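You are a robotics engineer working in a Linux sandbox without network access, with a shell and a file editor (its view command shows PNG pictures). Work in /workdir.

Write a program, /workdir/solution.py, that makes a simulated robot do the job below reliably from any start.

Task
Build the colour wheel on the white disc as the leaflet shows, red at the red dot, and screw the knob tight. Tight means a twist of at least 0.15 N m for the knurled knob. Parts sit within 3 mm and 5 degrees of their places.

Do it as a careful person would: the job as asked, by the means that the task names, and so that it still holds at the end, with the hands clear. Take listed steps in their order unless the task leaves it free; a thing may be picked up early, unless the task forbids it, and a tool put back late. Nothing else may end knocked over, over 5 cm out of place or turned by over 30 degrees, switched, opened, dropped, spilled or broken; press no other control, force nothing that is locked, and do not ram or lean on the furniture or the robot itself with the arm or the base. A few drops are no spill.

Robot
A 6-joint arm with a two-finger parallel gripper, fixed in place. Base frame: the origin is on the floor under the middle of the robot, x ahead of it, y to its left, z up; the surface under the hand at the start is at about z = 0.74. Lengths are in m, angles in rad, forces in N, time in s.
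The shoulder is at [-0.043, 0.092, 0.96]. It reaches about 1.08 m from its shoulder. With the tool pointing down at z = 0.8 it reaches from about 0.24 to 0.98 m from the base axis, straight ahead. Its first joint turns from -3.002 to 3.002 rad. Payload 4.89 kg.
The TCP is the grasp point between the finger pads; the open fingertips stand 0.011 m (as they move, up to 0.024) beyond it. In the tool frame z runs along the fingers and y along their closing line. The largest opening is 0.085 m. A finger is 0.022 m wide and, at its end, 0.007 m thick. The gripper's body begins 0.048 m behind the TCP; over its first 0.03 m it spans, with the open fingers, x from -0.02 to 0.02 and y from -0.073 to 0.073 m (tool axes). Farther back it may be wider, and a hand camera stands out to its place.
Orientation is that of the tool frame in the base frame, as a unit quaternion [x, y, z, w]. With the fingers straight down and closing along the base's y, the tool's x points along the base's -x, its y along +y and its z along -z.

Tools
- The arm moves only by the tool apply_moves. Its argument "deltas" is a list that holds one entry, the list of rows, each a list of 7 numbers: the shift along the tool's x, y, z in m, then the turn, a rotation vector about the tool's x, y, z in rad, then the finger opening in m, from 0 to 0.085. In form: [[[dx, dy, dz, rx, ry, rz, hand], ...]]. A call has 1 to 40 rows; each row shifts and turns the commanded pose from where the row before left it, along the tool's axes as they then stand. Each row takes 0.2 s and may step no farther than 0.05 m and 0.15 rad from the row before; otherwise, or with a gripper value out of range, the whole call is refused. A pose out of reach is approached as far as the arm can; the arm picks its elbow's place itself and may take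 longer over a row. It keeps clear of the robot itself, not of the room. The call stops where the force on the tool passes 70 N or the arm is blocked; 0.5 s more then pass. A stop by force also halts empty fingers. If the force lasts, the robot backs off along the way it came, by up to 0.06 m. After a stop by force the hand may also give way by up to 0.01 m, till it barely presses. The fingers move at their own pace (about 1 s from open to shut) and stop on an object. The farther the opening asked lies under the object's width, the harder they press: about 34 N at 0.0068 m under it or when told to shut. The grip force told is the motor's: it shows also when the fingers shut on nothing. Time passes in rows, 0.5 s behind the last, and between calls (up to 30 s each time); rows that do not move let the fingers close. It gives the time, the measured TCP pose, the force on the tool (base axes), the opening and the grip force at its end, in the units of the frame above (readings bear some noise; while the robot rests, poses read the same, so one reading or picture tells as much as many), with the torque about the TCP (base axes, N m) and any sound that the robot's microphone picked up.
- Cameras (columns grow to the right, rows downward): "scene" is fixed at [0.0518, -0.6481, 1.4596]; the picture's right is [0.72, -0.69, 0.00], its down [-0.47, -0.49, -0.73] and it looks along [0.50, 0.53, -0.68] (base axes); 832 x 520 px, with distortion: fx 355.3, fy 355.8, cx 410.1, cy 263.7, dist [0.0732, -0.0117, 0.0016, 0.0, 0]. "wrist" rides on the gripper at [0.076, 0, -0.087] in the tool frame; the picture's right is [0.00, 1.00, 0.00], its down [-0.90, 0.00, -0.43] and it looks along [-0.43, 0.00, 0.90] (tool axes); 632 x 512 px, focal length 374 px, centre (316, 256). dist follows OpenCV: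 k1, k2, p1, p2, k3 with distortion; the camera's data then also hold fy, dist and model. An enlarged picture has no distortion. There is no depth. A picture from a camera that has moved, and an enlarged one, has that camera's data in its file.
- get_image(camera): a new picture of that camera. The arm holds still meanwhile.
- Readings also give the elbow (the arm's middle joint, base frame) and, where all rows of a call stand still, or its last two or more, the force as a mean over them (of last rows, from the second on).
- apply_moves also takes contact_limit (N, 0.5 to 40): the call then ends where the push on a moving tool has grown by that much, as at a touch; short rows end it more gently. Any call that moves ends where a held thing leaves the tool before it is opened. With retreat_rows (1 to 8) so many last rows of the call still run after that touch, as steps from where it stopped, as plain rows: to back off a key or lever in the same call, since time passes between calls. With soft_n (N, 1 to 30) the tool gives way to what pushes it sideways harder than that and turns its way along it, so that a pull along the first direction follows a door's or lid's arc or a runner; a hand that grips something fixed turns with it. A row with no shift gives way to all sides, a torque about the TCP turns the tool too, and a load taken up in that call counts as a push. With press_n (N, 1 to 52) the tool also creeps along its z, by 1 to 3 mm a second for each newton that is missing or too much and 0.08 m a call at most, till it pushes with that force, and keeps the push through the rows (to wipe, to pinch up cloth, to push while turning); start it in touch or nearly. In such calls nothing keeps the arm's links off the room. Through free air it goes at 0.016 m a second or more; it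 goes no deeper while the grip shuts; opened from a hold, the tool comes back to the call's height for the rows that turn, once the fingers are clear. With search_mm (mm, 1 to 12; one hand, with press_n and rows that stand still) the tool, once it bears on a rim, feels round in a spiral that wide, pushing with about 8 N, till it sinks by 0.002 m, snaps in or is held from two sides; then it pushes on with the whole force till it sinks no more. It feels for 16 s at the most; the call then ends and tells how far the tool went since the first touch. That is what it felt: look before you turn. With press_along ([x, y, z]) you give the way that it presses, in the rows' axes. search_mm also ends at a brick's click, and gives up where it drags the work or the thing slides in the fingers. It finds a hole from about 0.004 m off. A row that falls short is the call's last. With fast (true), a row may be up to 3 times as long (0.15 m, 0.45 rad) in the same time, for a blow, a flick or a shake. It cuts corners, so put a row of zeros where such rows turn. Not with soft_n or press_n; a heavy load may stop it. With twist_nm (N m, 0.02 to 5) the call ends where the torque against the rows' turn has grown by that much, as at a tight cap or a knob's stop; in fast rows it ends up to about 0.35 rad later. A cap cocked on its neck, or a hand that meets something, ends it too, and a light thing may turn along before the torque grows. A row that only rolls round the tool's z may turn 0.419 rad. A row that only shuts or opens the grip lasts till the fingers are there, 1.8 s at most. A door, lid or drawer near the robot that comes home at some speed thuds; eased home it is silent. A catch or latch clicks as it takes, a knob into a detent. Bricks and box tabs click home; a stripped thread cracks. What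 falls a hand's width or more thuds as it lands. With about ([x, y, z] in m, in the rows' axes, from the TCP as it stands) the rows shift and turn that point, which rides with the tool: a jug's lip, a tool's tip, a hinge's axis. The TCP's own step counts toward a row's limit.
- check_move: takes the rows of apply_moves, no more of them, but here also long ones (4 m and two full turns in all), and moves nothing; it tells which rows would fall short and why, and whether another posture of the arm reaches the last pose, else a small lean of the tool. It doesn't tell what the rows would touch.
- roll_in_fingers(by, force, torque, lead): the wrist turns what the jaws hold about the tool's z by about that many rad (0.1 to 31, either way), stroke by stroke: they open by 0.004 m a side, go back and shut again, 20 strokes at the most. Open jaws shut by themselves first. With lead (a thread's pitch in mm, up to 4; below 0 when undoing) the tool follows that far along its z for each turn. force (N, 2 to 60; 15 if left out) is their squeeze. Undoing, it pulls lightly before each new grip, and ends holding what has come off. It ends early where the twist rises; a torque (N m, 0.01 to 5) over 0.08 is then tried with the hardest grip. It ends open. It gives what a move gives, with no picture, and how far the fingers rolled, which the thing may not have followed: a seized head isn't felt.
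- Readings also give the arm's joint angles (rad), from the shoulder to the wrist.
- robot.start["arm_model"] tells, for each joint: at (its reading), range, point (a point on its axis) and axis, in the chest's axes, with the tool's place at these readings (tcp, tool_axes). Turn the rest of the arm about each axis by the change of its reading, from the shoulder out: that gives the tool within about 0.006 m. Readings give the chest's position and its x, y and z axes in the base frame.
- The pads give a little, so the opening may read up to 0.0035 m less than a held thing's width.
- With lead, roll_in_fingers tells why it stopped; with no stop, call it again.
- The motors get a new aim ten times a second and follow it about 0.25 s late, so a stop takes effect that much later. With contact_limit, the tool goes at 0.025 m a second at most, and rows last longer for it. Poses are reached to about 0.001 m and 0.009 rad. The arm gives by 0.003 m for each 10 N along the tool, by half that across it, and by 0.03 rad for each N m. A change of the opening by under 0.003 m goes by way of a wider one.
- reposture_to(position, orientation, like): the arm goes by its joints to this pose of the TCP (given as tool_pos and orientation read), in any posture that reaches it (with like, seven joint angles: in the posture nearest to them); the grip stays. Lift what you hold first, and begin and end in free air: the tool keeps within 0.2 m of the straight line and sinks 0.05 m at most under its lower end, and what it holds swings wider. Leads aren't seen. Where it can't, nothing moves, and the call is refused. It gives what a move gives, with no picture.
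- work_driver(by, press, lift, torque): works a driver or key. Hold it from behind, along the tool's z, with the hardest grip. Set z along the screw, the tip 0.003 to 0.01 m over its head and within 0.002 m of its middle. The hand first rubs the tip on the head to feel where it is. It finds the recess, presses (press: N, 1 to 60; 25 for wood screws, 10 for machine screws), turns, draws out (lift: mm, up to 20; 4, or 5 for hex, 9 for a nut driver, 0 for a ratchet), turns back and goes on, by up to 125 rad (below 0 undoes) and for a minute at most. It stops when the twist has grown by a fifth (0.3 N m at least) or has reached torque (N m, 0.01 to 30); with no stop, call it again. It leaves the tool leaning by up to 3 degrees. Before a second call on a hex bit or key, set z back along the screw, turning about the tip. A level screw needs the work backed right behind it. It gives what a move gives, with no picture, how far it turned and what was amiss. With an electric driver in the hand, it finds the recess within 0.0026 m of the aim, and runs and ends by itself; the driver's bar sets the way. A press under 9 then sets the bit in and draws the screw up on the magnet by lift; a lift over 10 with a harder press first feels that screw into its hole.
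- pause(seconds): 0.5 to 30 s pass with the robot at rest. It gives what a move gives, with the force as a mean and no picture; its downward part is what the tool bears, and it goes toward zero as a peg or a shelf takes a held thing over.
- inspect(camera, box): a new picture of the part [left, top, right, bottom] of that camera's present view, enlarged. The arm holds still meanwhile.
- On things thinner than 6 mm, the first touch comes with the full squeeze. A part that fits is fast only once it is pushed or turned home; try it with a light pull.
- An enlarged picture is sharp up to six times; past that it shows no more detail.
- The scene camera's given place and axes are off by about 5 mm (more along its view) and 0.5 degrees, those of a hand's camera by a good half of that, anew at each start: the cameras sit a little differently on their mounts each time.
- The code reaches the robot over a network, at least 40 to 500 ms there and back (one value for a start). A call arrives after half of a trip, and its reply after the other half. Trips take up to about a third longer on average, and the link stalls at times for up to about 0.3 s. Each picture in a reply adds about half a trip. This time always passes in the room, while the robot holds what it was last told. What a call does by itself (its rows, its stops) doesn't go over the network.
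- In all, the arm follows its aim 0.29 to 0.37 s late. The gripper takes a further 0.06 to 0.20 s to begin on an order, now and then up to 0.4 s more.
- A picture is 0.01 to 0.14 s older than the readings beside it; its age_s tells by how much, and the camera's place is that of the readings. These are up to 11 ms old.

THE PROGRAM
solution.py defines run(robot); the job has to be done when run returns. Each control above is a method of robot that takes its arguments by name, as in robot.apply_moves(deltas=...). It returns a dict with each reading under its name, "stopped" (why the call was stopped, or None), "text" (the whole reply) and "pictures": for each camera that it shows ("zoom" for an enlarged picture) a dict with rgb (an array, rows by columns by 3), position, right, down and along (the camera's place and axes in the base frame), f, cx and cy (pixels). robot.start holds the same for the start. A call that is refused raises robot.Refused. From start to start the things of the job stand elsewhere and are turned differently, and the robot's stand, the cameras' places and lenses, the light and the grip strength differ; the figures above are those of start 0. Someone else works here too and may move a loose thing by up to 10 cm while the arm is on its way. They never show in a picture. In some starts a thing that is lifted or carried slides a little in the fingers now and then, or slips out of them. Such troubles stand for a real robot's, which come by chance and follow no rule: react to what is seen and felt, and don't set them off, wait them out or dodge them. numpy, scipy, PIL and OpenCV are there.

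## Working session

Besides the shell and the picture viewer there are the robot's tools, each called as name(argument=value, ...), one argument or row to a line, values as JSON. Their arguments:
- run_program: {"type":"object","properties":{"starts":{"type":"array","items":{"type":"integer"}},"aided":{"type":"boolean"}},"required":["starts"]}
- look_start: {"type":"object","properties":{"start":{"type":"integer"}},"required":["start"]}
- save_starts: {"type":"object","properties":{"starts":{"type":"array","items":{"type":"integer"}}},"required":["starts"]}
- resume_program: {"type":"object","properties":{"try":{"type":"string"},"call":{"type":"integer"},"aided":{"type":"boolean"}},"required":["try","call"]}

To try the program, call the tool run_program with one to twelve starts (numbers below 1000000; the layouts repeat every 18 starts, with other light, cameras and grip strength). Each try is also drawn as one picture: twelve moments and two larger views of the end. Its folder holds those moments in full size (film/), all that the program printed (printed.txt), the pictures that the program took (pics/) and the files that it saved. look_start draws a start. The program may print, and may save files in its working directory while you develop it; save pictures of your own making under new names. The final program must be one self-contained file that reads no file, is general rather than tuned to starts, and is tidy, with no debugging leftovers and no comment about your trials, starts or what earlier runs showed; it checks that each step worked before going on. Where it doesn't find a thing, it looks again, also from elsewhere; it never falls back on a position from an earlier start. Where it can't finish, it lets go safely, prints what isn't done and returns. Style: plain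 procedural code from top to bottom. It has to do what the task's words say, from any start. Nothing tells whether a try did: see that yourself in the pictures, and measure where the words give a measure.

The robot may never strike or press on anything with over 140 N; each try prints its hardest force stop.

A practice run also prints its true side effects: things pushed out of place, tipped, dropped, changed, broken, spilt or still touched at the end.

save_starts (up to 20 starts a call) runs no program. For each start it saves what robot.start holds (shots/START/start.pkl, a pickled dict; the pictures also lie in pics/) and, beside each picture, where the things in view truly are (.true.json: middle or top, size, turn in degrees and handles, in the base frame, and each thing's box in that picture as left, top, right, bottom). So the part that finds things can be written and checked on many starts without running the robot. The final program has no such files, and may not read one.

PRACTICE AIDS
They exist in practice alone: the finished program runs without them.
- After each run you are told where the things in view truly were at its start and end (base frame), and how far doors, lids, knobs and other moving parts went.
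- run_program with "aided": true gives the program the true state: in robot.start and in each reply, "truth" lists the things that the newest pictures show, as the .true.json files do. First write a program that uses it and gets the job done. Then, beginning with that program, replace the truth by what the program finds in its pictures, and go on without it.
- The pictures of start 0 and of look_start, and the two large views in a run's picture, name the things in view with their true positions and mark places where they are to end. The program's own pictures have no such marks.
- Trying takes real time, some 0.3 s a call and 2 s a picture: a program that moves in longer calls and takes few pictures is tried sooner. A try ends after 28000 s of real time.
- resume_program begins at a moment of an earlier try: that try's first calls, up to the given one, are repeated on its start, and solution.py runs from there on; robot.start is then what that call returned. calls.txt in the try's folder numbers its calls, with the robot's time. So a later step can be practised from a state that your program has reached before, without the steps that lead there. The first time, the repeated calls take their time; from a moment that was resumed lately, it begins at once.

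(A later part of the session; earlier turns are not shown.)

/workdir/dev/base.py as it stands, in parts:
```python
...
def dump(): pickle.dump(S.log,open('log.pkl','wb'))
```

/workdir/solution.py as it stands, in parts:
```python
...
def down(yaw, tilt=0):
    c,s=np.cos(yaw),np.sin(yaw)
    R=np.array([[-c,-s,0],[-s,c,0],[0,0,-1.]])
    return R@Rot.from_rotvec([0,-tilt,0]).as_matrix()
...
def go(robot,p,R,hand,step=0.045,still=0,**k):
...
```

View /workdir/dev/a.png

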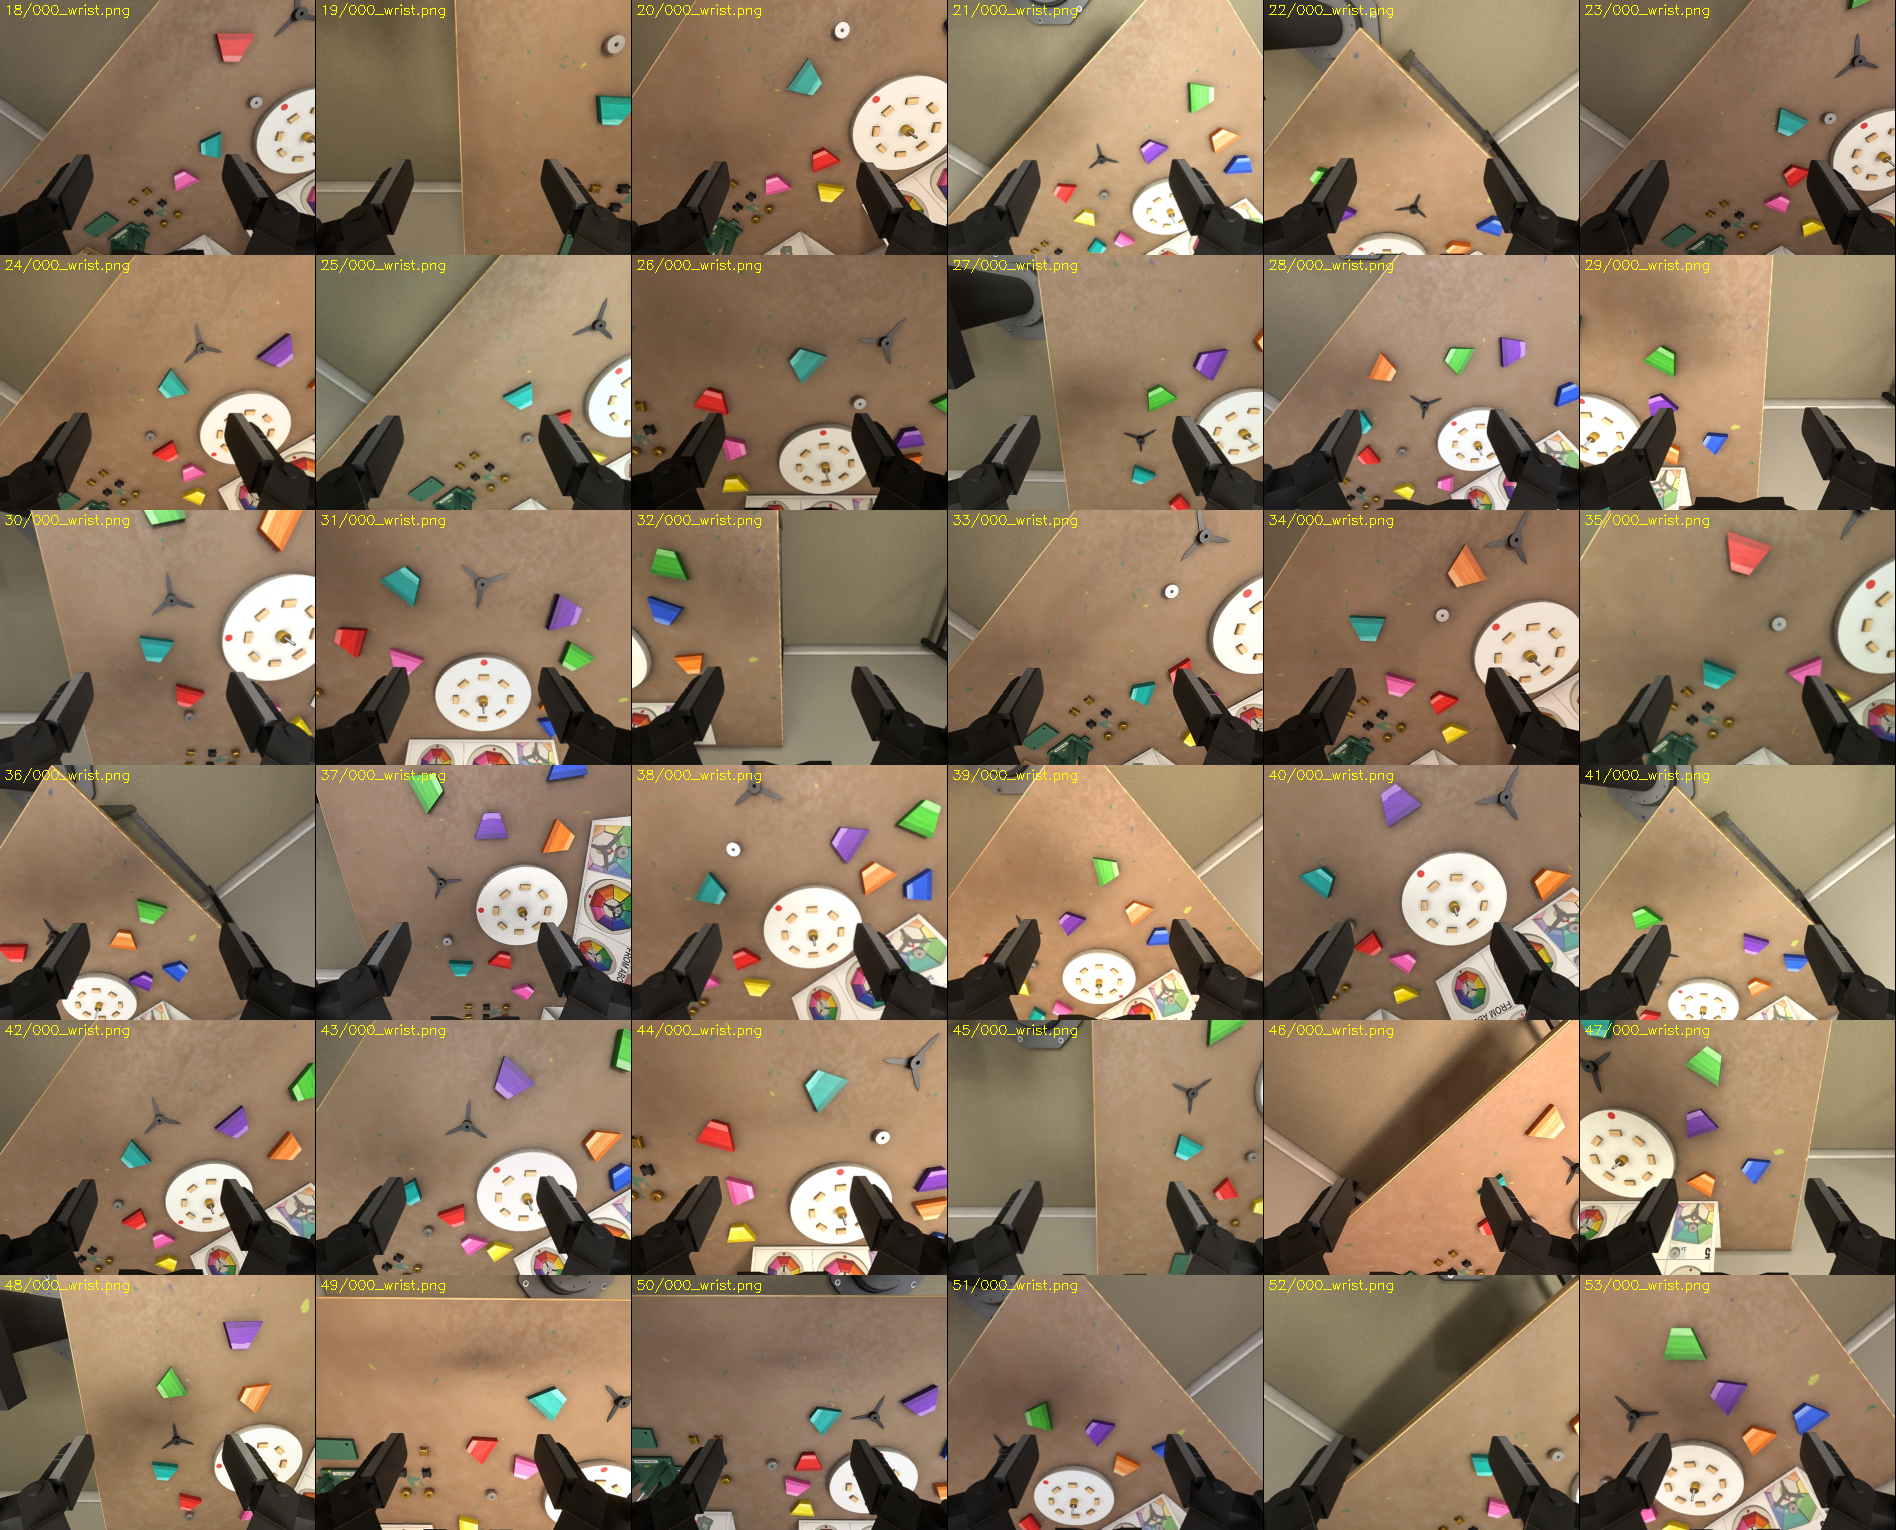

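```bash
cd /workdir; cat > dev/p1_geometry.py <<'E'
"""Build the colour wheel: eight blocks on the disc's pegs, then the pointer, then the knob.

Parts are found by matching their outlines in the pictures and are named by their colour.
Lengths are in m and angles in rad. Poses are 4 x 4 matrices in the base frame; a part's own
origin is the middle of its underside.
"""
from types import SimpleNamespace

import cv2
import numpy as np
from scipy.ndimage import map_coordinates
from scipy.optimize import least_squares, linear_sum_assignment
from scipy.spatial.transform import Rotation

# ---------------------------------------------------------------- the job

# The leaflet's order, clockwise from the red dot as seen from above, with each hue in degrees.
HUES = {"red": 0, "orange": 24, "yellow": 53, "green": 110,
        "teal": 173, "blue": 222, "purple": 268, "pink": 327}
PARTS = [*HUES, "pointer", "knob"]

TABLE = 0.74
DISC_RADIUS, DISC_HEIGHT = 0.116, 0.022
DOT_OUT, DOT_RADIUS = 0.105, 0.007
PEG_OUT, PEG_HEIGHT = 0.066, 0.008
BOSS_RADIUS, BOSS_TOP, STUD_TOP = 0.011, 0.039, 0.066
BLOCK_WIDTH, BLOCK_HEIGHT = 0.052, 0.016
BLOCK_OUTLINE = np.array([(-0.037, 0.026), (-0.0155, -0.026), (0.0155, -0.026), (0.037, 0.026)])
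HUB_RADIUS, HUB_HEIGHT, ARM_HEIGHT = 0.011, 0.014, 0.003
ARM_OUTLINE = np.array([(0.012, -0.005), (0.042, -0.004), (0.052, 0), (0.042, 0.004), (0.012, 0.005)])
KNOB_RADIUS, KNOB_HEIGHT, HOLE_RADIUS = 0.014, 0.016, 0.0033

UP = np.array([0.0, 0.0, 1.0])


# ---------------------------------------------------------------- geometry

def wrap(angle, period=2 * np.pi):
    return (angle + period / 2) % period - period / 2


def heading(angle):
    return np.array([np.cos(angle), np.sin(angle), 0.0])


def rotation(vector):
    return Rotation.from_rotvec(vector).as_matrix()


def make_pose(position, turn):
    pose = np.eye(4)
    pose[:3, :3], pose[:3, 3] = turn, position
    return pose


def flat_pose(x, y, z, yaw=0.0):
    return make_pose((x, y, z), rotation(yaw * UP))


def shifted(pose, shift):
    return make_pose(pose[:3, 3] + shift, pose[:3, :3])


def transform(pose, points):
    return points @ pose[:3, :3].T + pose[:3, 3]


def yaw_of(pose):
    return np.arctan2(pose[1, 0], pose[0, 0])


def tilt_of(pose):
    return np.arccos(min(1.0, abs(pose[2, 2])))


def gap(first, second):
    """The level distance between two poses."""
    return np.linalg.norm(first[:2, 3] - second[:2, 3])


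def circle(radius, corners=48):
    angles = np.linspace(0, 2 * np.pi, corners, endpoint=False)
    return radius * np.c_[np.cos(angles), np.sin(angles)]


def raised(outline, z):
    return np.c_[outline, np.full(len(outline), z)]


def prism(outline, low, high):
    return np.vstack([raised(outline, low), raised(outline, high)])


def rectangle(x0, x1, y0, y1):
    return np.array([(x0, y0), (x1, y0), (x1, y1), (x0, y1)])


def points_along(loop, spacing):
    """Evenly spread points on a closed polygon, and its direction at each."""
    points, directions = [], []
    for start, end in zip(loop, np.roll(loop, -1, axis=0)):
        length = np.linalg.norm(end - start)
        count = max(1, round(length / spacing))
        points += [start + (end - start) * (i + 0.5) / count for i in range(count)]
        directions += [(end - start) / length] * count
    return np.array(points), np.array(directions)


# ---------------------------------------------------------------- the parts' shapes

def make_shape(height, level, outline, loops=(), solids=(), period=2 * np.pi):
    """A shape for matching: level loops seen from above, and convex solids seen in silhouette.

    The loops of the outline, all at one level, serve for the first search; the shape repeats
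    after a turn by period (0 for a round one).
    """
    outline = [raised(loop, level) for loop in outline]
    return SimpleNamespace(height=height, level=level, outline=outline, period=period,
                           loops=outline + list(loops), solids=list(solids))


def seat_in_disc(name):
    """Where a part belongs, in the frame of the disc, whose x points at the red dot."""
    if name == "pointer":
        return flat_pose(0, 0, BOSS_TOP)
    if name == "knob":
        return flat_pose(0, 0, BOSS_TOP + HUB_HEIGHT)
    angle = -PARTS.index(name) * np.pi / 4
    return flat_pose(*PEG_OUT * heading(angle)[:2], DISC_HEIGHT, angle - np.pi / 2)


BLOCK = make_shape(BLOCK_HEIGHT, BLOCK_HEIGHT, [BLOCK_OUTLINE],
                   solids=[prism(BLOCK_OUTLINE, 0, BLOCK_HEIGHT)])
POINTER = make_shape(HUB_HEIGHT, ARM_HEIGHT,
                     [ARM_OUTLINE @ rotation(k * 2 * np.pi / 3 * UP)[:2, :2] for k in range(3)],
                     loops=[raised(circle(HUB_RADIUS, 32), HUB_HEIGHT),
                            raised(circle(HOLE_RADIUS, 16), HUB_HEIGHT)], period=2 * np.pi / 3)
KNOB = make_shape(KNOB_HEIGHT, KNOB_HEIGHT, [circle(KNOB_RADIUS - 0.0008, 32), circle(HOLE_RADIUS, 16)],
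                  period=0)
DISC = make_shape(DISC_HEIGHT, DISC_HEIGHT, [circle(DISC_RADIUS, 180)], period=0)
PEG = np.vstack([prism(rectangle(-0.012, 0.012, -0.007, 0.007), 0, PEG_HEIGHT - 0.002),
                 raised(rectangle(-0.010, 0.010, -0.005, 0.005), PEG_HEIGHT)])
SHAPES = {**dict.fromkeys(HUES, BLOCK), "pointer": POINTER, "knob": KNOB}
E
cat > dev/t_match.py <<'E'
exec(open('dev/p1_geometry.py').read())
import pickle,json,sys,time
def make_view(pic):
    axes=Rotation.from_matrix(np.array([pic["right"],pic["down"],pic["along"]]).T).as_matrix()
    rgb=pic["rgb"].astype(np.float32)/255
    return SimpleNamespace(rgb=rgb,lab=cv2.cvtColor(rgb,cv2.COLOR_RGB2Lab),camera=make_pose(pic["position"],axes),
        focal=np.array([pic["f"],pic.get("fy",pic["f"])]),centre=np.array([pic["cx"],pic["cy"]])-0.5,lens=pic.get("dist",np.zeros(5)))
def project(view,points):
    local=(points-view.camera[:3,3])@view.camera[:3,:3]
    x,y=np.moveaxis(local[...,:2]/np.maximum(local[...,2:],1e-3),-1,0)
    k1,k2,p1,p2,k3=view.lens[:5]
    rr=np.minimum(x*x+y*y,4); s=1+rr*(k1+rr*(k2+rr*k3))
    return np.stack([x*s+2*p1*x*y+p2*(rr+2*x*x),y*s+p1*(rr+2*y*y)+2*p2*x*y],-1)*view.focal+view.centre
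def match(view,shape,z,centre,half,step,count,tau=1.5):
    n=int(half/step); s=np.arange(-n,n+1)*step
    grid=np.stack([*np.meshgrid(s+centre[0],s+centre[1]),np.full((len(s),len(s)),z+shape.level)],-1)
    uv=project(view,grid).astype(np.float32)
    top=cv2.GaussianBlur(cv2.remap(view.lab,uv,None,cv2.INTER_LINEAR,borderMode=cv2.BORDER_REPLICATE),(0,0),0.8)
    seen=cv2.remap(np.ones(view.lab.shape[:2],np.float32),uv,None,cv2.INTER_NEAREST)
    g=cv2.Sobel(top,-1,1,0,scale=1/8)+1j*cv2.Sobel(top,-1,0,1,scale=1/8)
    f=(g*g).sum(-1); m=np.abs(f)
    f=f/(np.sqrt(m*cv2.dilate(m,np.ones((5,5))))+tau**2)*seen
    A,B=f.real.astype(np.float32),f.imag.astype(np.float32)
    P,D=map(np.vstack,zip(*[points_along(l,step) for l in shape.outline]))
    k=int(np.linalg.norm(P[:,:2],axis=1).max()/step)+2
    best=np.full(A.shape,-1,np.float32); by=np.zeros(A.shape)
    for yaw in np.arange(0,shape.period or 0.01,np.radians(5)):
        q=(P[:,0]+1j*P[:,1])*np.exp(1j*yaw)/step; nn=-((D[:,0]+1j*D[:,1])*np.exp(1j*yaw))**2
        K=np.zeros((2*k+1,2*k+1),np.complex64); np.add.at(K,(np.round(q.imag).astype(int)+k,np.round(q.real).astype(int)+k),nn/len(q))
        sc=cv2.filter2D(A,-1,K.real.copy(),borderType=0)+cv2.filter2D(B,-1,K.imag.copy(),borderType=0)
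        by[sc>best]=yaw; best=np.maximum(best,sc)
    out=[]
    for _ in range(count):
        i,j=np.unravel_index(best.argmax(),best.shape)
        out.append((float(best[i,j]),flat_pose(*grid[i,j,:2],z,by[i,j]))); cv2.circle(best,(int(j),int(i)),int(.7*k),-1,-1)
    return out
def truth(s):
    T={}
    for c in('scene','wrist'):
        for t in json.load(open(f'shots/{s}/pics/000_{c}.true.json'))['things']:
            n={'three-armed':'pointer','knurled':'knob','wheel':'disc'}.get(t['name'].split()[0],t['name'].split()[0])
            y=np.radians(t['yaw']); p=np.array([*t['centre'][:2],.74])
            if n=='pointer': p=p+.013*heading(y+np.pi/2); y-=np.pi/2
            if n=='disc': y-=np.pi/2
            T[n]=flat_pose(*p,y)
    return T
def colour(view,pts):
    uv=project(view,pts); return np.array([map_coordinates(view.rgb[...,c],[uv[:,1],uv[:,0]],order=1,mode='nearest') for c in range(3)]).T
if __name__=='__main__':
    rows=[]
    for s in range(78):
        d=pickle.load(open(f'shots/{s}/start.pkl','rb')); T=truth(s); t0=time.time()
        v=make_view(d['pictures']['scene']); m=match(v,DISC,.74,(.45,.1),1.0,.004,3)
        line=f'{s} disc '+' '.join(f'{a:.2f}/{gap(p,T["disc"])*1000:.0f}' for a,p in m[:2])
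        v=make_view(d['pictures']['wrist'])
        for nm,sh,cnt in (('block',BLOCK,10),('pointer',POINTER,3),('knob',KNOB,4)):
            m=match(v,sh,.74,np.array(d['tool_pos'][:2])+[.15,0],.4,.0015 if nm!='knob' else .001,cnt)
            for a,p in m:
                names=[n for n in (HUES if nm=='block' else [nm]) if n in T and gap(p,T[n])<.015]
                ye=np.degrees(wrap(yaw_of(p)-yaw_of(T[names[0]]),sh.period or 1e-3)) if names else 0
                ins=colour(v,transform(p,np.vstack([raised(BLOCK_OUTLINE*f,.016) for f in (.2,.4,.6,.8)]) if nm=='block' else raised(circle(.008,12),sh.height)))
                out=colour(v,transform(p,raised(circle(.058 if nm!='knob' else .028,24),0)))
                rows.append((s,nm,a,names[0] if names else None,ye,np.median(ins,0),np.median(out,0),p))
        print(line,round(time.time()-t0,1),flush=True)
    pickle.dump(rows,open('dev/rows.pkl','wb'))
E
python3 dev/t_match.py | awk '{printf "%s | ", $0; if (NR%4==0) print ""}'
```

```text
Still running in the background as job /tmp/bash_jobs.1000/a86cc141b306 (pid 2079).
```

```bash
cat /tmp/bash_jobs.1000/a86cc141b306/stdout; top -bn1 | head -12
```

```text
top - 17:55:32 up 44 min,  0 users,  load average: 1.00, 0.91, 0.55
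Tasks: 76 total, 2 running, 74 sleep, 0 d-sleep, 0 stopped, 0 zombie
%Cpu(s): 51.9 us,  0.0 sy,  0.0 ni, 37.0 id, 11.1 wa,  0.0 hi,  0.0 si,  0.0 st 
MiB Mem :   3987.2 total,   3626.3 free,    380.4 used,    197.7 buff/cache     
MiB Swap:      0.0 total,      0.0 free,      0.0 used.   3606.8 avail Mem 

  PID USER      PR  NI    VIRT    RES    SHR S  %CPU  %MEM     TIME+ COMMAND
 2083 agent     20   0  618800 151180  56316 R  98.9   3.7   9:48.49 python3.13
 2087 root      20   0       0      0      0 I   4.9   0.0   0:01.30 kdamond.0
    1 root      10 -10   62144  11128   9108 S   0.0   0.3   0:08.44 process_a+
    2 root      20   0       0      0      0 S   0.0   0.0   0:00.00 kthreadd
    3 root      20   0       0      0      0 S   0.0   0.0   0:00.00 pool_work+
```

```bash
cd /workdir; cut -c1-200 /tmp/bash_jobs.1000/a86cc141b306/stdout | awk 'NR<=20'; cat > dev/an.py <<'E'
import pickle,numpy as np,cv2
R=pickle.load(open('dev/rows.pkl','rb'))
def hsv(c): return cv2.cvtColor(np.float32([[c]]),cv2.COLOR_RGB2HSV)[0,0]
def lab(c): return cv2.cvtColor(np.float32([[c]]),cv2.COLOR_RGB2Lab)[0,0]
q=[0,5,25,50,75,95,100]
for nm in ('block','pointer','knob'):
    t=[r for r in R if r[1]==nm and r[3] and abs(r[4])<10]; f=[r for r in R if r[1]==nm and not r[3]]
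    print(nm,len(t),'true',np.percentile([r[2] for r in t],q).round(2),'false',np.percentile([r[2] for r in f],q).round(2),'wrongyaw',sorted(round(r[2],2) for r in R if r[1]==nm and r[3] and abs(r[4])>=10)[-8:])
for n in 'red orange yellow green teal blue purple pink'.split():
    t=[r for r in R if r[3]==n and r[2]>.45]; H=np.array([hsv(r[5]) for r in t]); H[:,0]=(H[:,0]+20)%360-20
    print(n,len(t),'hue',np.percentile(H[:,0],q).round(0),'sat',np.percentile(H[:,1],q).round(2))
t=[r for r in R if r[1]=='block' and r[3] and r[2]>.45]; H=np.array([hsv(r[6]) for r in t]); print('table',np.percentile(H[:,0],q).round(0),np.percentile(H[:,1],q).round(2),np.percentile(H[:,2],q).round(2))
for nm in ('pointer','knob'):
    t=[r for r in R if r[3]==nm and r[2]>.3]; H=np.array([hsv(r[5]) for r in t]); O=np.array([hsv(r[6]) for r in t]); print(nm,'sat',np.percentile(H[:,1],q).round(2),'sat ratio',np.percentile(H[:,1]/O[:,1],q).round(2),'v ratio',np.percentile(H[:,2]/O[:,2],q).round(2))
for r in sorted([r for r in R if r[1]=='knob' and not r[3]],key=lambda r:-r[2])[:14]: print(r[0],round(r[2],2),hsv(r[5]).round(2),hsv(r[6]).round(2),r[7][:2,3].round(3))
E
python3 dev/an.py
```

```text
0 disc 0.81/2 0.43/666 10.6 | 1 disc 0.92/6 0.35/1121 10.1 | 2 disc 0.86/12 0.49/593 10.1 | 3 disc 0.71/19 0.36/860 10.2 | 
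4 disc 0.85/9 0.28/432 10.1 | 5 disc 0.91/4 0.32/604 10.2 | 6 disc 0.88/2 0.31/1154 10.0 | 7 disc 0.91/8 0.27/793 9.9 | 
8 disc 0.86/6 0.26/391 10.0 | 9 disc 0.76/27 0.33/579 9.9 | 10 disc 0.88/4 0.27/602 9.9 | 11 disc 0.91/15 0.44/764 9.9 | 
12 disc 0.91/11 0.29/1066 10.1 | 13 disc 0.92/12 0.39/779 9.9 | 14 disc 0.92/5 0.34/671 10.2 | 15 disc 0.85/16 0.46/843 10.1 | 
16 disc 0.71/11 0.30/241 10.1 | 17 disc 0.88/12 0.35/659 10.0 | 18 disc 0.75/13 0.28/790 9.9 | 19 disc 0.92/13 0.25/305 9.9 | 
20 disc 0.92/14 0.29/1369 10.0 | 21 disc 0.66/14 0.42/730 10.0 | 22 disc 0.84/7 0.32/979 10.0 | 23 disc 0.93/8 0.29/414 10.0 | 
24 disc 0.90/7 0.28/425 10.1 | 25 disc 0.87/3 0.27/414 9.9 | 26 disc 0.82/8 0.37/738 10.1 | 27 disc 0.69/9 0.45/454 10.2 | 
28 disc 0.77/7 0.46/733 11.4 | 29 disc 0.87/18 0.39/1105 10.4 | 30 disc 0.75/8 0.35/626 10.3 | 31 disc 0.91/3 0.26/888 10.6 | 
32 disc 0.91/5 0.44/1485 11.0 | 33 disc 0.90/13 0.49/761 10.2 | 34 disc 0.78/12 0.35/1031 10.1 | 35 disc 0.90/9 0.28/388 10.0 | 
36 disc 0.85/15 0.47/870 10.2 | 37 disc 0.84/16 0.36/627 10.2 | 38 disc 0.80/4 0.46/776 10.2 | 39 disc 0.78/13 0.44/766 10.1 | 
40 disc 0.87/6 0.28/269 10.1 | 41 disc 0.87/4 0.42/1011 10.1 | 42 disc 0.73/23 0.38/1109 10.1 | 43 disc 0.86/9 0.39/706 10.0 | 
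44 disc 0.91/7 0.26/383 10.0 | 45 disc 0.70/16 0.36/828 9.9 | 46 disc 0.91/2 0.32/949 9.9 | 47 disc 0.81/13 0.36/289 10.0 | 
48 disc 0.87/11 0.45/679 10.0 | 49 disc 0.90/20 0.32/423 10.0 | 50 disc 0.90/12 0.54/530 9.9 | 51 disc 0.90/18 0.27/787 9.9 | 
52 disc 0.89/9 0.27/801 10.1 | 53 disc 0.81/13 0.27/806 10.1 | 54 disc 0.74/2 0.32/797 10.0 | 55 disc 0.77/14 0.35/569 10.0 | 
56 disc 0.82/11 0.53/587 10.1 | 57 disc 0.82/1 0.28/893 10.0 | 58 disc 0.84/11 0.52/883 10.0 | 59 disc 0.90/8 0.31/861 9.9 | 
60 disc 0.79/14 0.29/849 9.9 | 61 disc 0.87/15 0.26/296 9.8 | 62 disc 0.87/14 0.40/1213 9.9 | 63 disc 0.82/21 0.38/561 9.8 | 
64 disc 0.84/11 0.28/927 9.9 | 65 disc 0.92/4 0.29/251 9.9 | 66 disc 0.56/36 0.44/725 9.8 | 67 disc 0.89/14 0.30/309 9.9 | 
68 disc 0.91/5 0.26/438 10.0 | 69 disc 0.86/16 0.30/653 9.9 | 70 disc 0.86/8 0.41/792 10.0 | 71 disc 0.75/13 0.36/628 9.8 | 
72 disc 0.83/13 0.24/254 9.9 | 73 disc 0.93/6 0.25/886 9.9 | 74 disc 0.82/20 0.40/874 10.1 | 75 disc 0.83/11 0.37/853 10.2 | 
76 disc 0.89/12 0.44/640 10.1 | 77 disc 0.89/10 0.47/1040 10.1 | 
block 333 true [0.38 0.47 0.75 0.79 0.82 0.85 0.88] false [0.33 0.35 0.37 0.39 0.42 0.48 0.53] wrongyaw [0.41]
pointer 56 true [0.29 0.42 0.51 0.59 0.62 0.68 0.69] false [0.25 0.27 0.29 0.31 0.33 0.38 0.44] wrongyaw []
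knob 55 true [0.32 0.4  0.61 0.69 0.84 0.9  0.91] false [0.27 0.29 0.37 0.41 0.47 0.67 0.73] wrongyaw []
red 48 hue [0. 1. 2. 2. 3. 3. 3.] sat [0.47 0.64 0.76 0.79 0.82 0.83 0.84]
orange 45 hue [22. 24. 27. 29. 32. 38. 44.] sat [0.35 0.47 0.59 0.67 0.72 0.81 0.83]
yellow 23 hue [50. 50. 53. 54. 59. 60. 62.] sat [0.36 0.43 0.69 0.76 0.81 0.92 0.93]
green 40 hue [101. 105. 108. 110. 111. 116. 118.] sat [0.46 0.49 0.57 0.61 0.66 0.71 0.75]
teal 48 hue [165. 169. 171. 174. 175. 179. 181.] sat [0.48 0.56 0.65 0.71 0.77 0.81 0.83]
blue 29 hue [220. 220. 222. 224. 224. 225. 228.] sat [0.56 0.66 0.69 0.72 0.74 0.77 0.77]
purple 53 hue [261. 265. 270. 271. 275. 280. 288.] sat [0.38 0.47 0.53 0.58 0.63 0.67 0.69]
pink 32 hue [-20. 163. 324. 331. 333. 336. 339.] sat [0.32 0.37 0.48 0.53 0.57 0.6  0.62]
table [ 22.  25.  28.  29.  31.  34. 138.] [0.02 0.28 0.34 0.38 0.42 0.46 0.61] [0.39 0.49 0.54 0.61 0.68 0.79 0.98]
pointer sat [0.01 0.03 0.04 0.08 0.13 0.2  0.33] sat ratio [0.04 0.09 0.13 0.22 0.35 0.49 0.75] v ratio [0.33 0.37 0.44 0.54 0.61 0.77 1.02]
knob sat [0.   0.   0.04 0.08 0.12 0.24 0.4 ] sat ratio [0.   0.   0.12 0.22 0.29 0.54 1.05] v ratio [0.58 0.75 0.86 1.02 1.24 1.64 1.83]
67 0.73 [42.35  0.73  0.4 ] [29.88  0.28  0.45] [ 0.654 -0.544]
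50 0.72 [39.75  0.73  0.48] [26.18  0.36  0.48] [ 0.655 -0.594]
67 0.72 [41.95  0.73  0.38] [33.28  0.28  0.43] [ 0.654 -0.604]
49 0.71 [36.96  0.77  0.66] [27.61  0.47  0.68] [ 0.654 -0.547]
14 0.71 [37.55  0.8   0.47] [30.7   0.43  0.51] [ 0.652 -0.652]
49 0.71 [37.41  0.77  0.66] [28.22  0.45  0.66] [ 0.653 -0.607]
13 0.7 [40.82  0.79  0.33] [32.07  0.39  0.39] [ 0.657 -0.55 ]
33 0.69 [37.75  0.77  0.51] [28.56  0.42  0.56] [0.988 0.149]
33 0.69 [38.08  0.77  0.47] [29.35  0.4   0.53] [1.03  0.106]
1 0.68 [38.37  0.77  0.51] [28.91  0.43  0.6 ] [0.749 0.658]
4 0.68 [38.76  0.78  0.4 ] [29.34  0.42  0.5 ] [0.956 0.047]
44 0.67 [37.74  0.78  0.5 ] [28.7   0.44  0.58] [ 0.652 -0.646]
15 0.67 [37.87  0.78  0.53] [30.21  0.46  0.62] [0.988 0.151]
20 0.67 [36.14  0.8   0.4 ] [28.26  0.45  0.48] [0.96  0.038]
```

```bash
cd /workdir; cat > dev/p2_vision.py <<'E'


# ---------------------------------------------------------------- the arm and the hand

SHOULDER = np.array([0.06, 0.0, 0.96])
ARM_LENGTH, ARM_SIDE, WRIST_LINK, TOOL_LENGTH = 0.817, 0.134, 0.100, 0.242
ROLL_LIMIT = np.radians(171)
OPEN = 0.085
DOWN = np.diag([-1.0, 1.0, -1.0])


def tip_length(opening):
    """How far the fingertips stand beyond the TCP."""
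    return np.interp(opening, [0.02, 0.028, 0.04, 0.052, 0.064, 0.075, 0.085],
                     [0.0242, 0.0237, 0.0224, 0.0203, 0.0178, 0.0145, 0.0106])


def finger_boxes(opening):
    """The fingers and their links as boxes (x0, x1, y0, y1, z0, z1) in the tool frame."""
    y, tip = opening / 2, tip_length(opening)
    right = [(-0.011, 0.011, y, y + 0.007, tip - 0.038, tip),
             (-0.008, 0.008, y, y + 0.014, tip - 0.042, tip - 0.007),
             (-0.008, 0.008, y, y + 0.032, tip - 0.06, tip - 0.041),
             (-0.018, 0.018, y - 0.008, y + 0.03, -0.075, tip - 0.045)]
    return right + [(x0, x1, -y1, -y0, z0, z1) for x0, x1, y0, y1, z0, z1 in right]


BODY_BOXES = [(-0.02, 0.02, -0.04, 0.04, -0.095, -0.048), (-0.038, 0.038, -0.038, 0.038, -0.24, -0.095),
              (0.06, 0.096, -0.016, 0.016, -0.116, -0.081), (-0.053, -0.03, -0.02, 0.02, -0.12, -0.081)]


def box_corners(box):
    return prism(rectangle(*box[:4]), *box[4:])


def arm_bearing(tool):
    """The angle of the arm's first joint at this pose of the tool."""
    wrist = tool[:3, 3] - TOOL_LENGTH * tool[:3, 2] - SHOULDER
    return np.arctan2(wrist[1], wrist[0]) - np.arcsin(min(1.0, ARM_SIDE / np.hypot(*wrist[:2])))


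def spare_reach(tool):
    """How much the arm could still stretch at this pose of the tool."""
    side = heading(arm_bearing(tool) + np.pi / 2)
    link = np.cross(tool[:3, 2], side)
    inner = (tool[:3, 3] - TOOL_LENGTH * tool[:3, 2] - SHOULDER - ARM_SIDE * side
             - WRIST_LINK * link / np.linalg.norm(link))
    return ARM_LENGTH - np.linalg.norm(inner)


def outward(position):
    return heading(np.arctan2(position[1] - SHOULDER[1], position[0] - SHOULDER[0]))


def lean_of(tool):
    """The rotation vector that takes a tool pointing straight down to this tool's direction."""
    return np.cross(-UP, tool[:3, 2]) / np.sinc(tilt_of(tool) / np.pi)


def roll_of(tool):
    """About the last joint's angle: 0 with the camera on the robot's side of the hand."""
    upright = rotation(-lean_of(tool)) @ tool[:3, :3] @ DOWN
    return wrap(arm_bearing(tool) - np.arctan2(upright[1, 0], upright[0, 0]))


def tool_pose(position, roll, lean=(0.0, 0.0, 0.0)):
    tool = make_pose(position, rotation(lean) @ DOWN)
    tool[:3, :3] = rotation(lean) @ rotation((arm_bearing(tool) - roll) * UP) @ DOWN
    return tool


def within_reach(tool, pivot=None):
    """The pose, leant outward about the pivot by just as much as the arm needs to reach it."""
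    pivot = tool[:3, 3] if pivot is None else pivot
    turn = rotation(np.radians(0.5) * np.cross(-UP, outward(pivot)))
    while spare_reach(tool) < 0.003 and tilt_of(tool) < np.radians(50):
        tool = make_pose(pivot - turn @ pivot, turn) @ tool
    return tool


# ---------------------------------------------------------------- pictures

def make_view(picture, mount=None, tool=None, opening=None):
    """A picture with its camera. mount corrects the hand camera: shift, turn and focal length."""
    axes = Rotation.from_matrix(np.array([picture["right"], picture["down"], picture["along"]]).T)
    rgb = np.asarray(picture["rgb"], np.float32) / 255
    return SimpleNamespace(rgb=rgb, lab=cv2.cvtColor(rgb, cv2.COLOR_RGB2Lab), tool=tool, opening=opening,
                           camera=make_pose(picture["position"], axes.as_matrix()),
                           mount=np.zeros(7) if mount is None else mount,
                           focal=np.array([picture["f"], picture.get("fy", picture["f"])]),
                           centre=np.array([picture["cx"], picture["cy"]]) - 0.5,
                           lens=picture.get("dist", np.zeros(5)), load=None)


def project(view, points):
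    camera = view.camera @ make_pose(view.mount[:3], rotation(view.mount[3:6]))
    local = (points - camera[:3, 3]) @ camera[:3, :3]
    x, y = np.moveaxis(local[..., :2] / np.maximum(local[..., 2:], 1e-3), -1, 0)
    k1, k2, p1, p2, k3 = view.lens[:5]
    rr = np.minimum(x * x + y * y, 4.0)
    scale = 1 + rr * (k1 + rr * (k2 + rr * k3))
    bent = np.stack([x * scale + 2 * p1 * x * y + p2 * (rr + 2 * x * x),
                     y * scale + 2 * p2 * x * y + p1 * (rr + 2 * y * y)], axis=-1)
    return np.clip(bent * view.focal * (1 + view.mount[6]) + view.centre, -1e4, 1e4)


def sample(image, pixels):
    """The image's channels at sub-pixel places."""
    where = [pixels[..., 1], pixels[..., 0]]
    return np.stack([map_coordinates(image[..., c], where, order=1, mode="nearest")
                     for c in range(image.shape[2])], axis=-1)


def unhidden(view, solids=(), of_load=False):
    """A mask of the pixels that the fingers, what they hold and the given solids leave free."""
    solids = list(solids)
    if view.tool is not None:
        depth = tip_length(view.opening) - 0.014 if of_load else np.inf
        solids += [transform(view.tool, box_corners((*box[:5], min(box[5], depth))))
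                   for box in finger_boxes(view.opening) + BODY_BOXES[:1]]
    if view.load is not None and not of_load:
        solids += view.load
    mask = np.zeros(view.rgb.shape[:2], np.uint8)
    mask[1:-1, 1:-1] = 1
    for solid in solids:
        cv2.fillConvexPoly(mask, cv2.convexHull(project(view, solid).round().astype(np.int32)), 0)
    return cv2.erode(mask, np.ones((5, 5), np.uint8))


def from_above(view, centre, z, half, step):
    """The picture laid out on a level square: its grid of points, Lab colours and seen pixels."""
    line = np.arange(-half, half, step)
    x, y = np.meshgrid(centre[0] + line, centre[1] + line)
    grid = np.stack([x, y, np.full_like(x, z)], axis=-1)
    pixels = project(view, grid).astype(np.float32)
    lab = cv2.remap(view.lab, pixels, None, cv2.INTER_LINEAR, borderMode=cv2.BORDER_REPLICATE)
    return grid, lab, cv2.remap(unhidden(view), pixels, None, cv2.INTER_NEAREST)


def match(view, shape, centre, z, half, step, count):
    """The best few (score, pose) at which the shape's outline lies on edges, standing at height z."""
    grid, lab, seen = from_above(view, centre, z + shape.level, half, step)
    lab = cv2.GaussianBlur(lab, (0, 0), 0.8)
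    slope = cv2.Sobel(lab, -1, 1, 0, scale=1 / 8) + 1j * cv2.Sobel(lab, -1, 0, 1, scale=1 / 8)
    edges = (slope * slope).sum(axis=-1)  # doubled angles, so that an edge's sign does not count
    strength = np.abs(edges)
    edges *= seen / (np.sqrt(strength * cv2.dilate(strength, np.ones((5, 5)))) + 2.0)

    length = sum(np.linalg.norm(loop - np.roll(loop, 1, axis=0), axis=1).sum() for loop in shape.outline)
    points, directions = map(np.vstack, zip(*[points_along(loop, length / 45) for loop in shape.outline]))
    points, directions = points[:, :2] @ [1, 1j] / step, directions[:, :2] @ [1, 1j]
    pad, size = int(np.abs(points).max()) + 2, len(grid)
    real, imag = (np.pad(part, pad).astype(np.float32) for part in (edges.real, edges.imag))
    best, best_yaw = np.full((size, size), -1.0, np.float32), np.zeros((size, size))
    for yaw in np.arange(0, shape.period or 0.01, np.radians(5)):
        score = np.zeros_like(best)
        for point, normal in zip(points * np.exp(1j * yaw), -(directions * np.exp(1j * yaw)) ** 2):
            row, column = pad + round(point.imag), pad + round(point.real)
            window = np.s_[row:row + size, column:column + size]
            cv2.scaleAdd(real[window], normal.real / len(points), score, score)
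            cv2.scaleAdd(imag[window], normal.imag / len(points), score, score)
        best_yaw[score > best] = yaw
        best = np.maximum(best, score)

    found = []
    for _ in range(count):
        row, column = map(int, np.unravel_index(best.argmax(), best.shape))
        found.append((float(best[row, column]), flat_pose(*grid[row, column, :2], z, best_yaw[row, column])))
        cv2.circle(best, (column, row), int(0.7 * pad), -1, -1)
    return found


def find_edges(view, shape, pose, mask, reach):
    """For points on the shape's visible edges, the strongest edge in the picture within reach.

    Gives the points (in the shape's frame), their normals and edges (in pixels), and whether an
    edge was there at all.
    """
    hulls = [solid[cv2.convexHull(project(view, transform(pose, solid)).astype(np.float32),
                                  returnPoints=False)[:, 0]] for solid in shape.solids]
    points, directions = map(np.vstack, zip(*[points_along(loop, 0.0025) for loop in shape.loops + hulls]))
    pixels = project(view, transform(pose, points))
    along = project(view, transform(pose, points + 1e-4 * directions)) - pixels
    along /= np.linalg.norm(along, axis=1, keepdims=True) + 1e-9
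    keep = sample(mask[..., None], pixels)[:, 0] > 0
    points, pixels, along = points[keep], pixels[keep], along[keep]
    normals = along[:, ::-1] * [1, -1]

    span = max(2.0, reach * view.focal[0] / np.linalg.norm(pose[:3, 3] - view.camera[:3, 3]))
    offsets = np.arange(-span - 1.5, span + 1.6, 0.5)
    line = pixels[:, None] + offsets[:, None] * normals[:, None]
    profile = sum(sample(view.lab, line + side * along[:, None]) for side in (-1, 0, 1)) / 3
    change = np.linalg.norm(profile[:, 4:] - profile[:, :-4], axis=-1)
    offsets, inner = offsets[3:-3], change[:, 1:-1]
    peaks = inner * ((inner >= change[:, :-2]) & (inner >= change[:, 2:]))
    at = (np.sqrt(peaks) * np.exp(-0.5 * (offsets / span) ** 2)).argmax(axis=1)
    rows = np.arange(len(at))
    before, peak, after = (change[rows, at + k] for k in range(3))
    offset = offsets[at] + 0.25 * np.clip((after - before) / np.maximum(2 * peak - before - after, 1e-6), -1, 1)
    return points, normals, pixels + offset[:, None] * normals, peaks[rows, at] > 3.0


FLAT, ANY = (0, 1, 5), (0, 1, 2, 3, 4, 5)


def fit(views, shape, pose, free=FLAT, reach=0.004, covers=(), of_load=False, calibrate=False):
    """Draw the shape onto the pictures' edges. Gives its pose and the share of edge points that agree.

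    free names the shifts (0 to 2) and turns (3 to 5) that may change, in the shape's axes. With
    calibrate, the mount that the views share is fitted too.
    """
    masks = [unhidden(view, covers, of_load) for view in views]
    free, mount = list(free), views[0].mount
    spread = np.array([0.003] * 3 + [0.05] * 3)[free]
    if calibrate:
        spread = np.r_[spread, [0.003] * 3, [0.005] * 3, 0.001]

    def pose_at(values):
        change = np.zeros(6)
        change[free] = (values * spread)[:len(free)]
        if calibrate:
            mount[:] = (values * spread)[len(free):]
        return pose @ make_pose(change[:3], rotation(change[3:]))

    def misses(values, edges):
        now = pose_at(values)
        return np.concatenate([((project(view, transform(now, points)) - targets) * normals).sum(axis=1)
                               for view, (points, normals, targets, _) in zip(views, edges)])

    values = np.zeros(len(spread))
    for stage in (1.0, 0.7, 0.45, 0.3, 0.15):
        edges = [find_edges(view, shape, pose_at(values), mask, reach * stage)
                 for view, mask in zip(views, masks)]
        present = np.concatenate([found[3] for found in edges])
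        if present.sum() < 15:
            return pose, 0.0
        scale = 0.4 + 1.5 * stage ** 2
        values = least_squares(lambda v: np.r_[misses(v, edges)[present], 0.3 * v], values,
                               loss="cauchy", f_scale=scale, max_nfev=15).x
    agree = present & (np.abs(misses(values, edges)) < 0.8)
    return pose_at(values), float(agree.mean())


def hsv(colours):
    return cv2.cvtColor(np.median(colours, axis=0).astype(np.float32)[None, None], cv2.COLOR_RGB2HSV)[0, 0]


def name_of(view, shape, pose):
    """Which part has this shape and the colour seen at this pose, if any."""
    if shape is not BLOCK:
        top = raised(circle(0.008, 16), shape.height)
        grey = hsv(sample(view.rgb, project(view, transform(pose, top))))[1] < 0.45
        return ("knob" if shape is KNOB else "pointer") if grey else None
    rings = [points_along(raised(BLOCK_OUTLINE * size, BLOCK_HEIGHT), 0.004)[0] for size in (0.4, 0.7, 0.88)]
    colours = sample(view.rgb, project(view, transform(pose, np.vstack(rings))))
    darker = colours[np.argsort(colours.sum(axis=1))[:len(colours) // 3]]  # these are not washed out
    hue, saturation, _ = hsv(darker)
    if min(saturation, hsv(colours)[1]) < 0.25:
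        return None
    return min(HUES, key=lambda name: abs(wrap(hue - HUES[name], 360)))
E
cat > dev/p3_job.py <<'E'


# ---------------------------------------------------------------- moving and looking

def note(job, reply):
    """Take over the readings of a reply."""
    job.tool = make_pose(reply["tool_pos"], Rotation.from_quat(reply["orientation"]).as_matrix())
    job.width, job.reply = reply["width"], reply
    return reply["stopped"]


def waypoints(start, end, step):
    """Poses on the straight way between two poses of the tool, with the wrist inside its range."""
    rolls, leans = np.array([roll_of(start), roll_of(end)]), np.array([lean_of(start), lean_of(end)])
    way = end[:3, 3] - start[:3, 3]
    swing = abs(wrap(arm_bearing(end) - arm_bearing(start)) - (rolls[1] - rolls[0]))
    count = int(max(np.linalg.norm(way) / step, (swing + np.linalg.norm(leans[1] - leans[0])) / 0.12)) + 1
    between = [tool_pose(start[:3, 3] + share * way, [1 - share, share] @ rolls, [1 - share, share] @ leans)
               for share in np.arange(1, count) / count]
    return [within_reach(pose) for pose in between] + [end]


def move(job, *targets, step=0.04, still=0, **options):
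    """Go through the poses, from where the tool is measured to be. Gives the reason for a stop."""
    rows, last = [], job.tool
    for target in targets:
        for pose in waypoints(last, target, step):
            turn = Rotation.from_matrix(last[:3, :3].T @ pose[:3, :3]).as_rotvec()
            way = pose[:3, 3] - last[:3, 3]
            count = int(max(np.linalg.norm(turn) / 0.148, np.linalg.norm(way) / 0.049)) + 1
            for k in range(count):
                axes = last[:3, :3] @ rotation(turn * k / count)
                rows.append([*(way @ axes / count).tolist(), *(turn / count).tolist(), job.opening])
            last = pose
    rows += [[0.0] * 6 + [job.opening]] * still
    for first in range(0, len(rows), 40):
        stopped = note(job, job.robot.apply_moves(deltas=[rows[first:first + 40]], **options))
        if stopped:
            return stopped
    return None


def set_fingers(job, opening):
    job.opening = float(np.clip(opening, 0.0, OPEN))
    move(job, still=2)


def align(job, target, tolerance=0.0005):
    """Work off the small error with which the arm comes to rest."""
    for _ in range(4):
        if gap(job.tool, target) < tolerance and abs(job.tool[2, 3] - target[2, 3]) < 0.0015:
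            return
        if move(job, target, still=1):
            return


def rise(job, z):
    """Lift the tool straight up to at least this height."""
    if job.tool[2, 3] < z - 0.002:
        move(job, within_reach(shifted(job.tool, (z - job.tool[2, 3]) * UP)), step=0.015)


def travel(job, target):
    """Take the hand to a pose: up clear of everything on the table, across and down."""
    z = job.table + 0.105
    if gap(job.tool, target) > 0.03 or abs(roll_of(job.tool) - roll_of(target)) > 0.3:
        rise(job, z)
        if target[2, 3] < z:
            move(job, within_reach(shifted(target, (z - target[2, 3]) * UP)))
    move(job, target, step=0.04 if target[2, 3] >= z else 0.015, still=1)


def bodies(name, pose):
    """Convex solids that make up a part at this pose."""
    if name == "pointer":
        solids = [prism(arm[:, :2], 0, ARM_HEIGHT) for arm in POINTER.outline]
        solids.append(prism(circle(HUB_RADIUS, 12), 0, HUB_HEIGHT))
    else:
        solids = [prism(circle(KNOB_RADIUS, 12), 0, KNOB_HEIGHT)] if name == "knob" else BLOCK.solids
    return [transform(pose, solid) for solid in solids]


def look(job):
    picture = job.robot.get_image(camera="wrist")["pictures"]["wrist"]
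    view = make_view(picture, job.mount, job.tool, job.width)
    if job.holding:
        view.load = bodies(job.holding, job.tool @ job.grip)
    return view


def look_at(job, point, height, roll=0.0):
    """A picture from this height over the table, with the point in its free upper middle."""
    position = np.array([point[0], point[1], job.table + height - 0.087])
    position += tool_pose(position, roll)[:3, 0] * (0.33 * (height - 0.02) - 0.076)
    radius = np.hypot(*(position - SHOULDER)[:2])
    position += outward(position) * (np.clip(radius, 0.33, 0.87) - radius)
    if not job.holding:
        job.opening = OPEN
    travel(job, within_reach(tool_pose(position, roll)))
    return look(job)


# ---------------------------------------------------------------- finding the disc

def fit_disc(job, views, pose, reach=0.004, calibrate=False):
    """Fit the rim, the dot, the boss and the pegs that are still bare."""
    solids = [transform(seat_in_disc(name), PEG) for name in HUES if name not in job.fitted]
    if "pointer" not in job.fitted:
        solids.append(prism(circle(BOSS_RADIUS, 24), DISC_HEIGHT, BOSS_TOP))
    dot = raised(circle(DOT_RADIUS, 24) + [DOT_OUT, 0], DISC_HEIGHT)
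    shape = make_shape(DISC_HEIGHT, DISC_HEIGHT, [circle(DISC_RADIUS, 180)], [dot], solids)
    covers = [solid for name in job.fitted for solid in bodies(name, pose @ seat_in_disc(name))]
    return fit(views, shape, pose, FLAT, reach, covers, calibrate=calibrate)


def disc_in(job, view, centre):
    """The disc's pose if the view shows it near this place, else None."""
    score, pose = match(view, DISC, centre, job.table, 0.28, 0.002, 1)[0]
    ring = raised(circle(DOT_OUT + 0.003, 360), DISC_HEIGHT)
    pixels = project(view, transform(pose, ring))
    colours = sample(view.rgb, pixels)
    redness = (colours[:, 0] - colours[:, 1] - np.abs(colours[:, 1] - colours[:, 2])
               ) * sample(unhidden(view)[..., None], pixels)[:, 0]
    redness = sum(np.roll(redness, shift) for shift in range(-3, 4)) / 7
    if score < 0.45 or redness.max() < 0.15:
        return None
    pose, agreement = fit_disc(job, [view], pose @ flat_pose(0, 0, 0, np.radians(redness.argmax())))
    return pose if agreement > 0.5 else None


def disc_guesses(job):
    """Places at which to look for the disc: its last one, what the fixed camera shows, then all round."""
    if job.disc is not None:
        yield job.disc[:3, 3]
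    scene = make_view(job.robot.get_image(camera="scene")["pictures"]["scene"])
    for score, pose in match(scene, DISC, (0.3, 0.0), job.table, 1.0, 0.004, 3):
        if score > 0.4 and 0.35 < np.hypot(*(pose[:3, 3] - SHOULDER)[:2]) < 1.0:
            yield pose[:3, 3]
    for bearing in np.radians([30, 5, -20, -45, 55, 80]):
        yield SHOULDER + 0.7 * heading(bearing)


def find_disc(job):
    for place in disc_guesses(job):
        for roll in (0.0, 1.2):
            view = look_at(job, place, 0.34, roll)
            pose = disc_in(job, view, place)
            if pose is not None:
                job.disc = pose
                return view
    raise RuntimeError("the disc was not found")


def view_disc(job, roll=0.0):
    """A close picture of the whole disc, whose pose is brought up to date from it."""
    for _ in range(3):
        view = look_at(job, job.disc[:3, 3], 0.25, roll)
        pose, agreement = fit_disc(job, [view], job.disc)
        if agreement > 0.7:
            job.disc = pose
            return view
        find_disc(job)
    raise RuntimeError("the disc could not be measured")


def touch_down(job, point, z):
    """The height at which the shut fingers meet what is expected at this point and height."""
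    job.opening = 0.0
    goal = tool_pose((point[0], point[1], z + tip_length(0.0)), 0.0)
    travel(job, shifted(goal, 0.02 * UP))
    align(job, shifted(goal, 0.02 * UP), 0.001)
    touched = move(job, shifted(goal, -0.015 * UP), step=0.0015, contact_limit=2.0)
    height = job.tool[2, 3] - tip_length(0.0) + 0.0003
    rise(job, z + 0.06)
    return height if touched else None


def calibrate(job):
    """Find how the hand camera sits on its mount, from pictures of the disc from several sides."""
    for _ in range(3):
        views = [find_disc(job)]
        views += [look_at(job, job.disc[:3, 3], height, roll)
                  for height, roll in ((0.25, -1.7), (0.21, 0.0), (0.25, 1.7))]
        pose, agreement = fit_disc(job, views, job.disc, reach=0.012, calibrate=True)
        if agreement > 0.7:
            job.disc = pose
            return
        job.mount[:] = 0
    raise RuntimeError("the hand camera could not be calibrated on the disc")


# ---------------------------------------------------------------- finding the loose parts

def parts_in(job, view, centre, half, wanted):
    """The wanted parts that the view shows lying flat on the table, as {name: pose}."""
    found = {}
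    for shape, step, count, least in ((BLOCK, 0.0017, 12, 0.5), (POINTER, 0.0015, 3, 0.35), (KNOB, 0.001, 8, 0.45)):
        if not any(SHAPES[name] is shape for name in wanted):
            continue
        for score, pose in match(view, shape, centre, job.table, half, step, count):
            if score < least or gap(pose, job.disc) < DISC_RADIUS or behind_leaflet(job, pose):
                continue
            pose, agreement = fit([view], shape, pose, FLAT if shape.period else (0, 1), 0.003)
            name = name_of(view, shape, pose)
            if agreement > 0.6 and name in wanted and name not in found:
                found[name] = pose
    return found


def find_leaflet(job, view):
    """Points on the leaflet's leaning face, found from its white foot behind the disc."""
    grid, lab, seen = from_above(view, job.disc[:3, 3], job.table, 0.5, 0.003)
    radius = np.linalg.norm(grid - job.disc[:3, 3], axis=-1)
    table = np.median(lab[(seen > 0) & (radius > 0.14) & (radius < 0.3)], axis=0)
    paper = ((seen > 0) & (radius > DISC_RADIUS + 0.018) & (lab[..., 0] > table[0] + 8)
             & (np.hypot(lab[..., 1], lab[..., 2]) < 0.75 * np.hypot(*table[1:])))
    _, labels, stats, _ = cv2.connectedComponentsWithStats(paper.astype(np.uint8))
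    paper &= stats[labels, cv2.CC_STAT_AREA] > 400
    if not paper.any():
        return None
    back = (grid[paper & (radius < radius[paper].min() + 0.04)] - job.disc[:3, 3]).mean(axis=0)
    frame = flat_pose(*job.disc[:3, 3], np.arctan2(back[1], back[0]))
    depth, side, _ = transform(np.linalg.inv(frame), grid[paper]).T
    front = np.percentile(depth[np.abs(side) < 0.2], 0.5)
    side = side[np.abs(depth - front) < 0.06]
    return SimpleNamespace(frame=frame, front=front, left=side.max(), right=side.min())


def behind_leaflet(job, pose):
    if job.leaflet is None:
        return False
    depth, side, _ = transform(np.linalg.inv(job.leaflet.frame), pose[:3, 3])
    return depth > job.leaflet.front and job.leaflet.right < side < job.leaflet.left


def stations(job):
    """Places round the disc from which to look over the table."""
    ahead = outward(job.disc[:3, 3])
    left = np.cross(UP, ahead)
    for forward, side in ((-0.06, 0), (0, -0.25), (-0.06, 0.25), (-0.25, -0.15), (-0.25, 0.15), (0.1, -0.3)):
        yield job.disc[:3, 3] + forward * ahead + side * left


def survey(job):
    """Note where the parts lie, and where the leaflet stands."""
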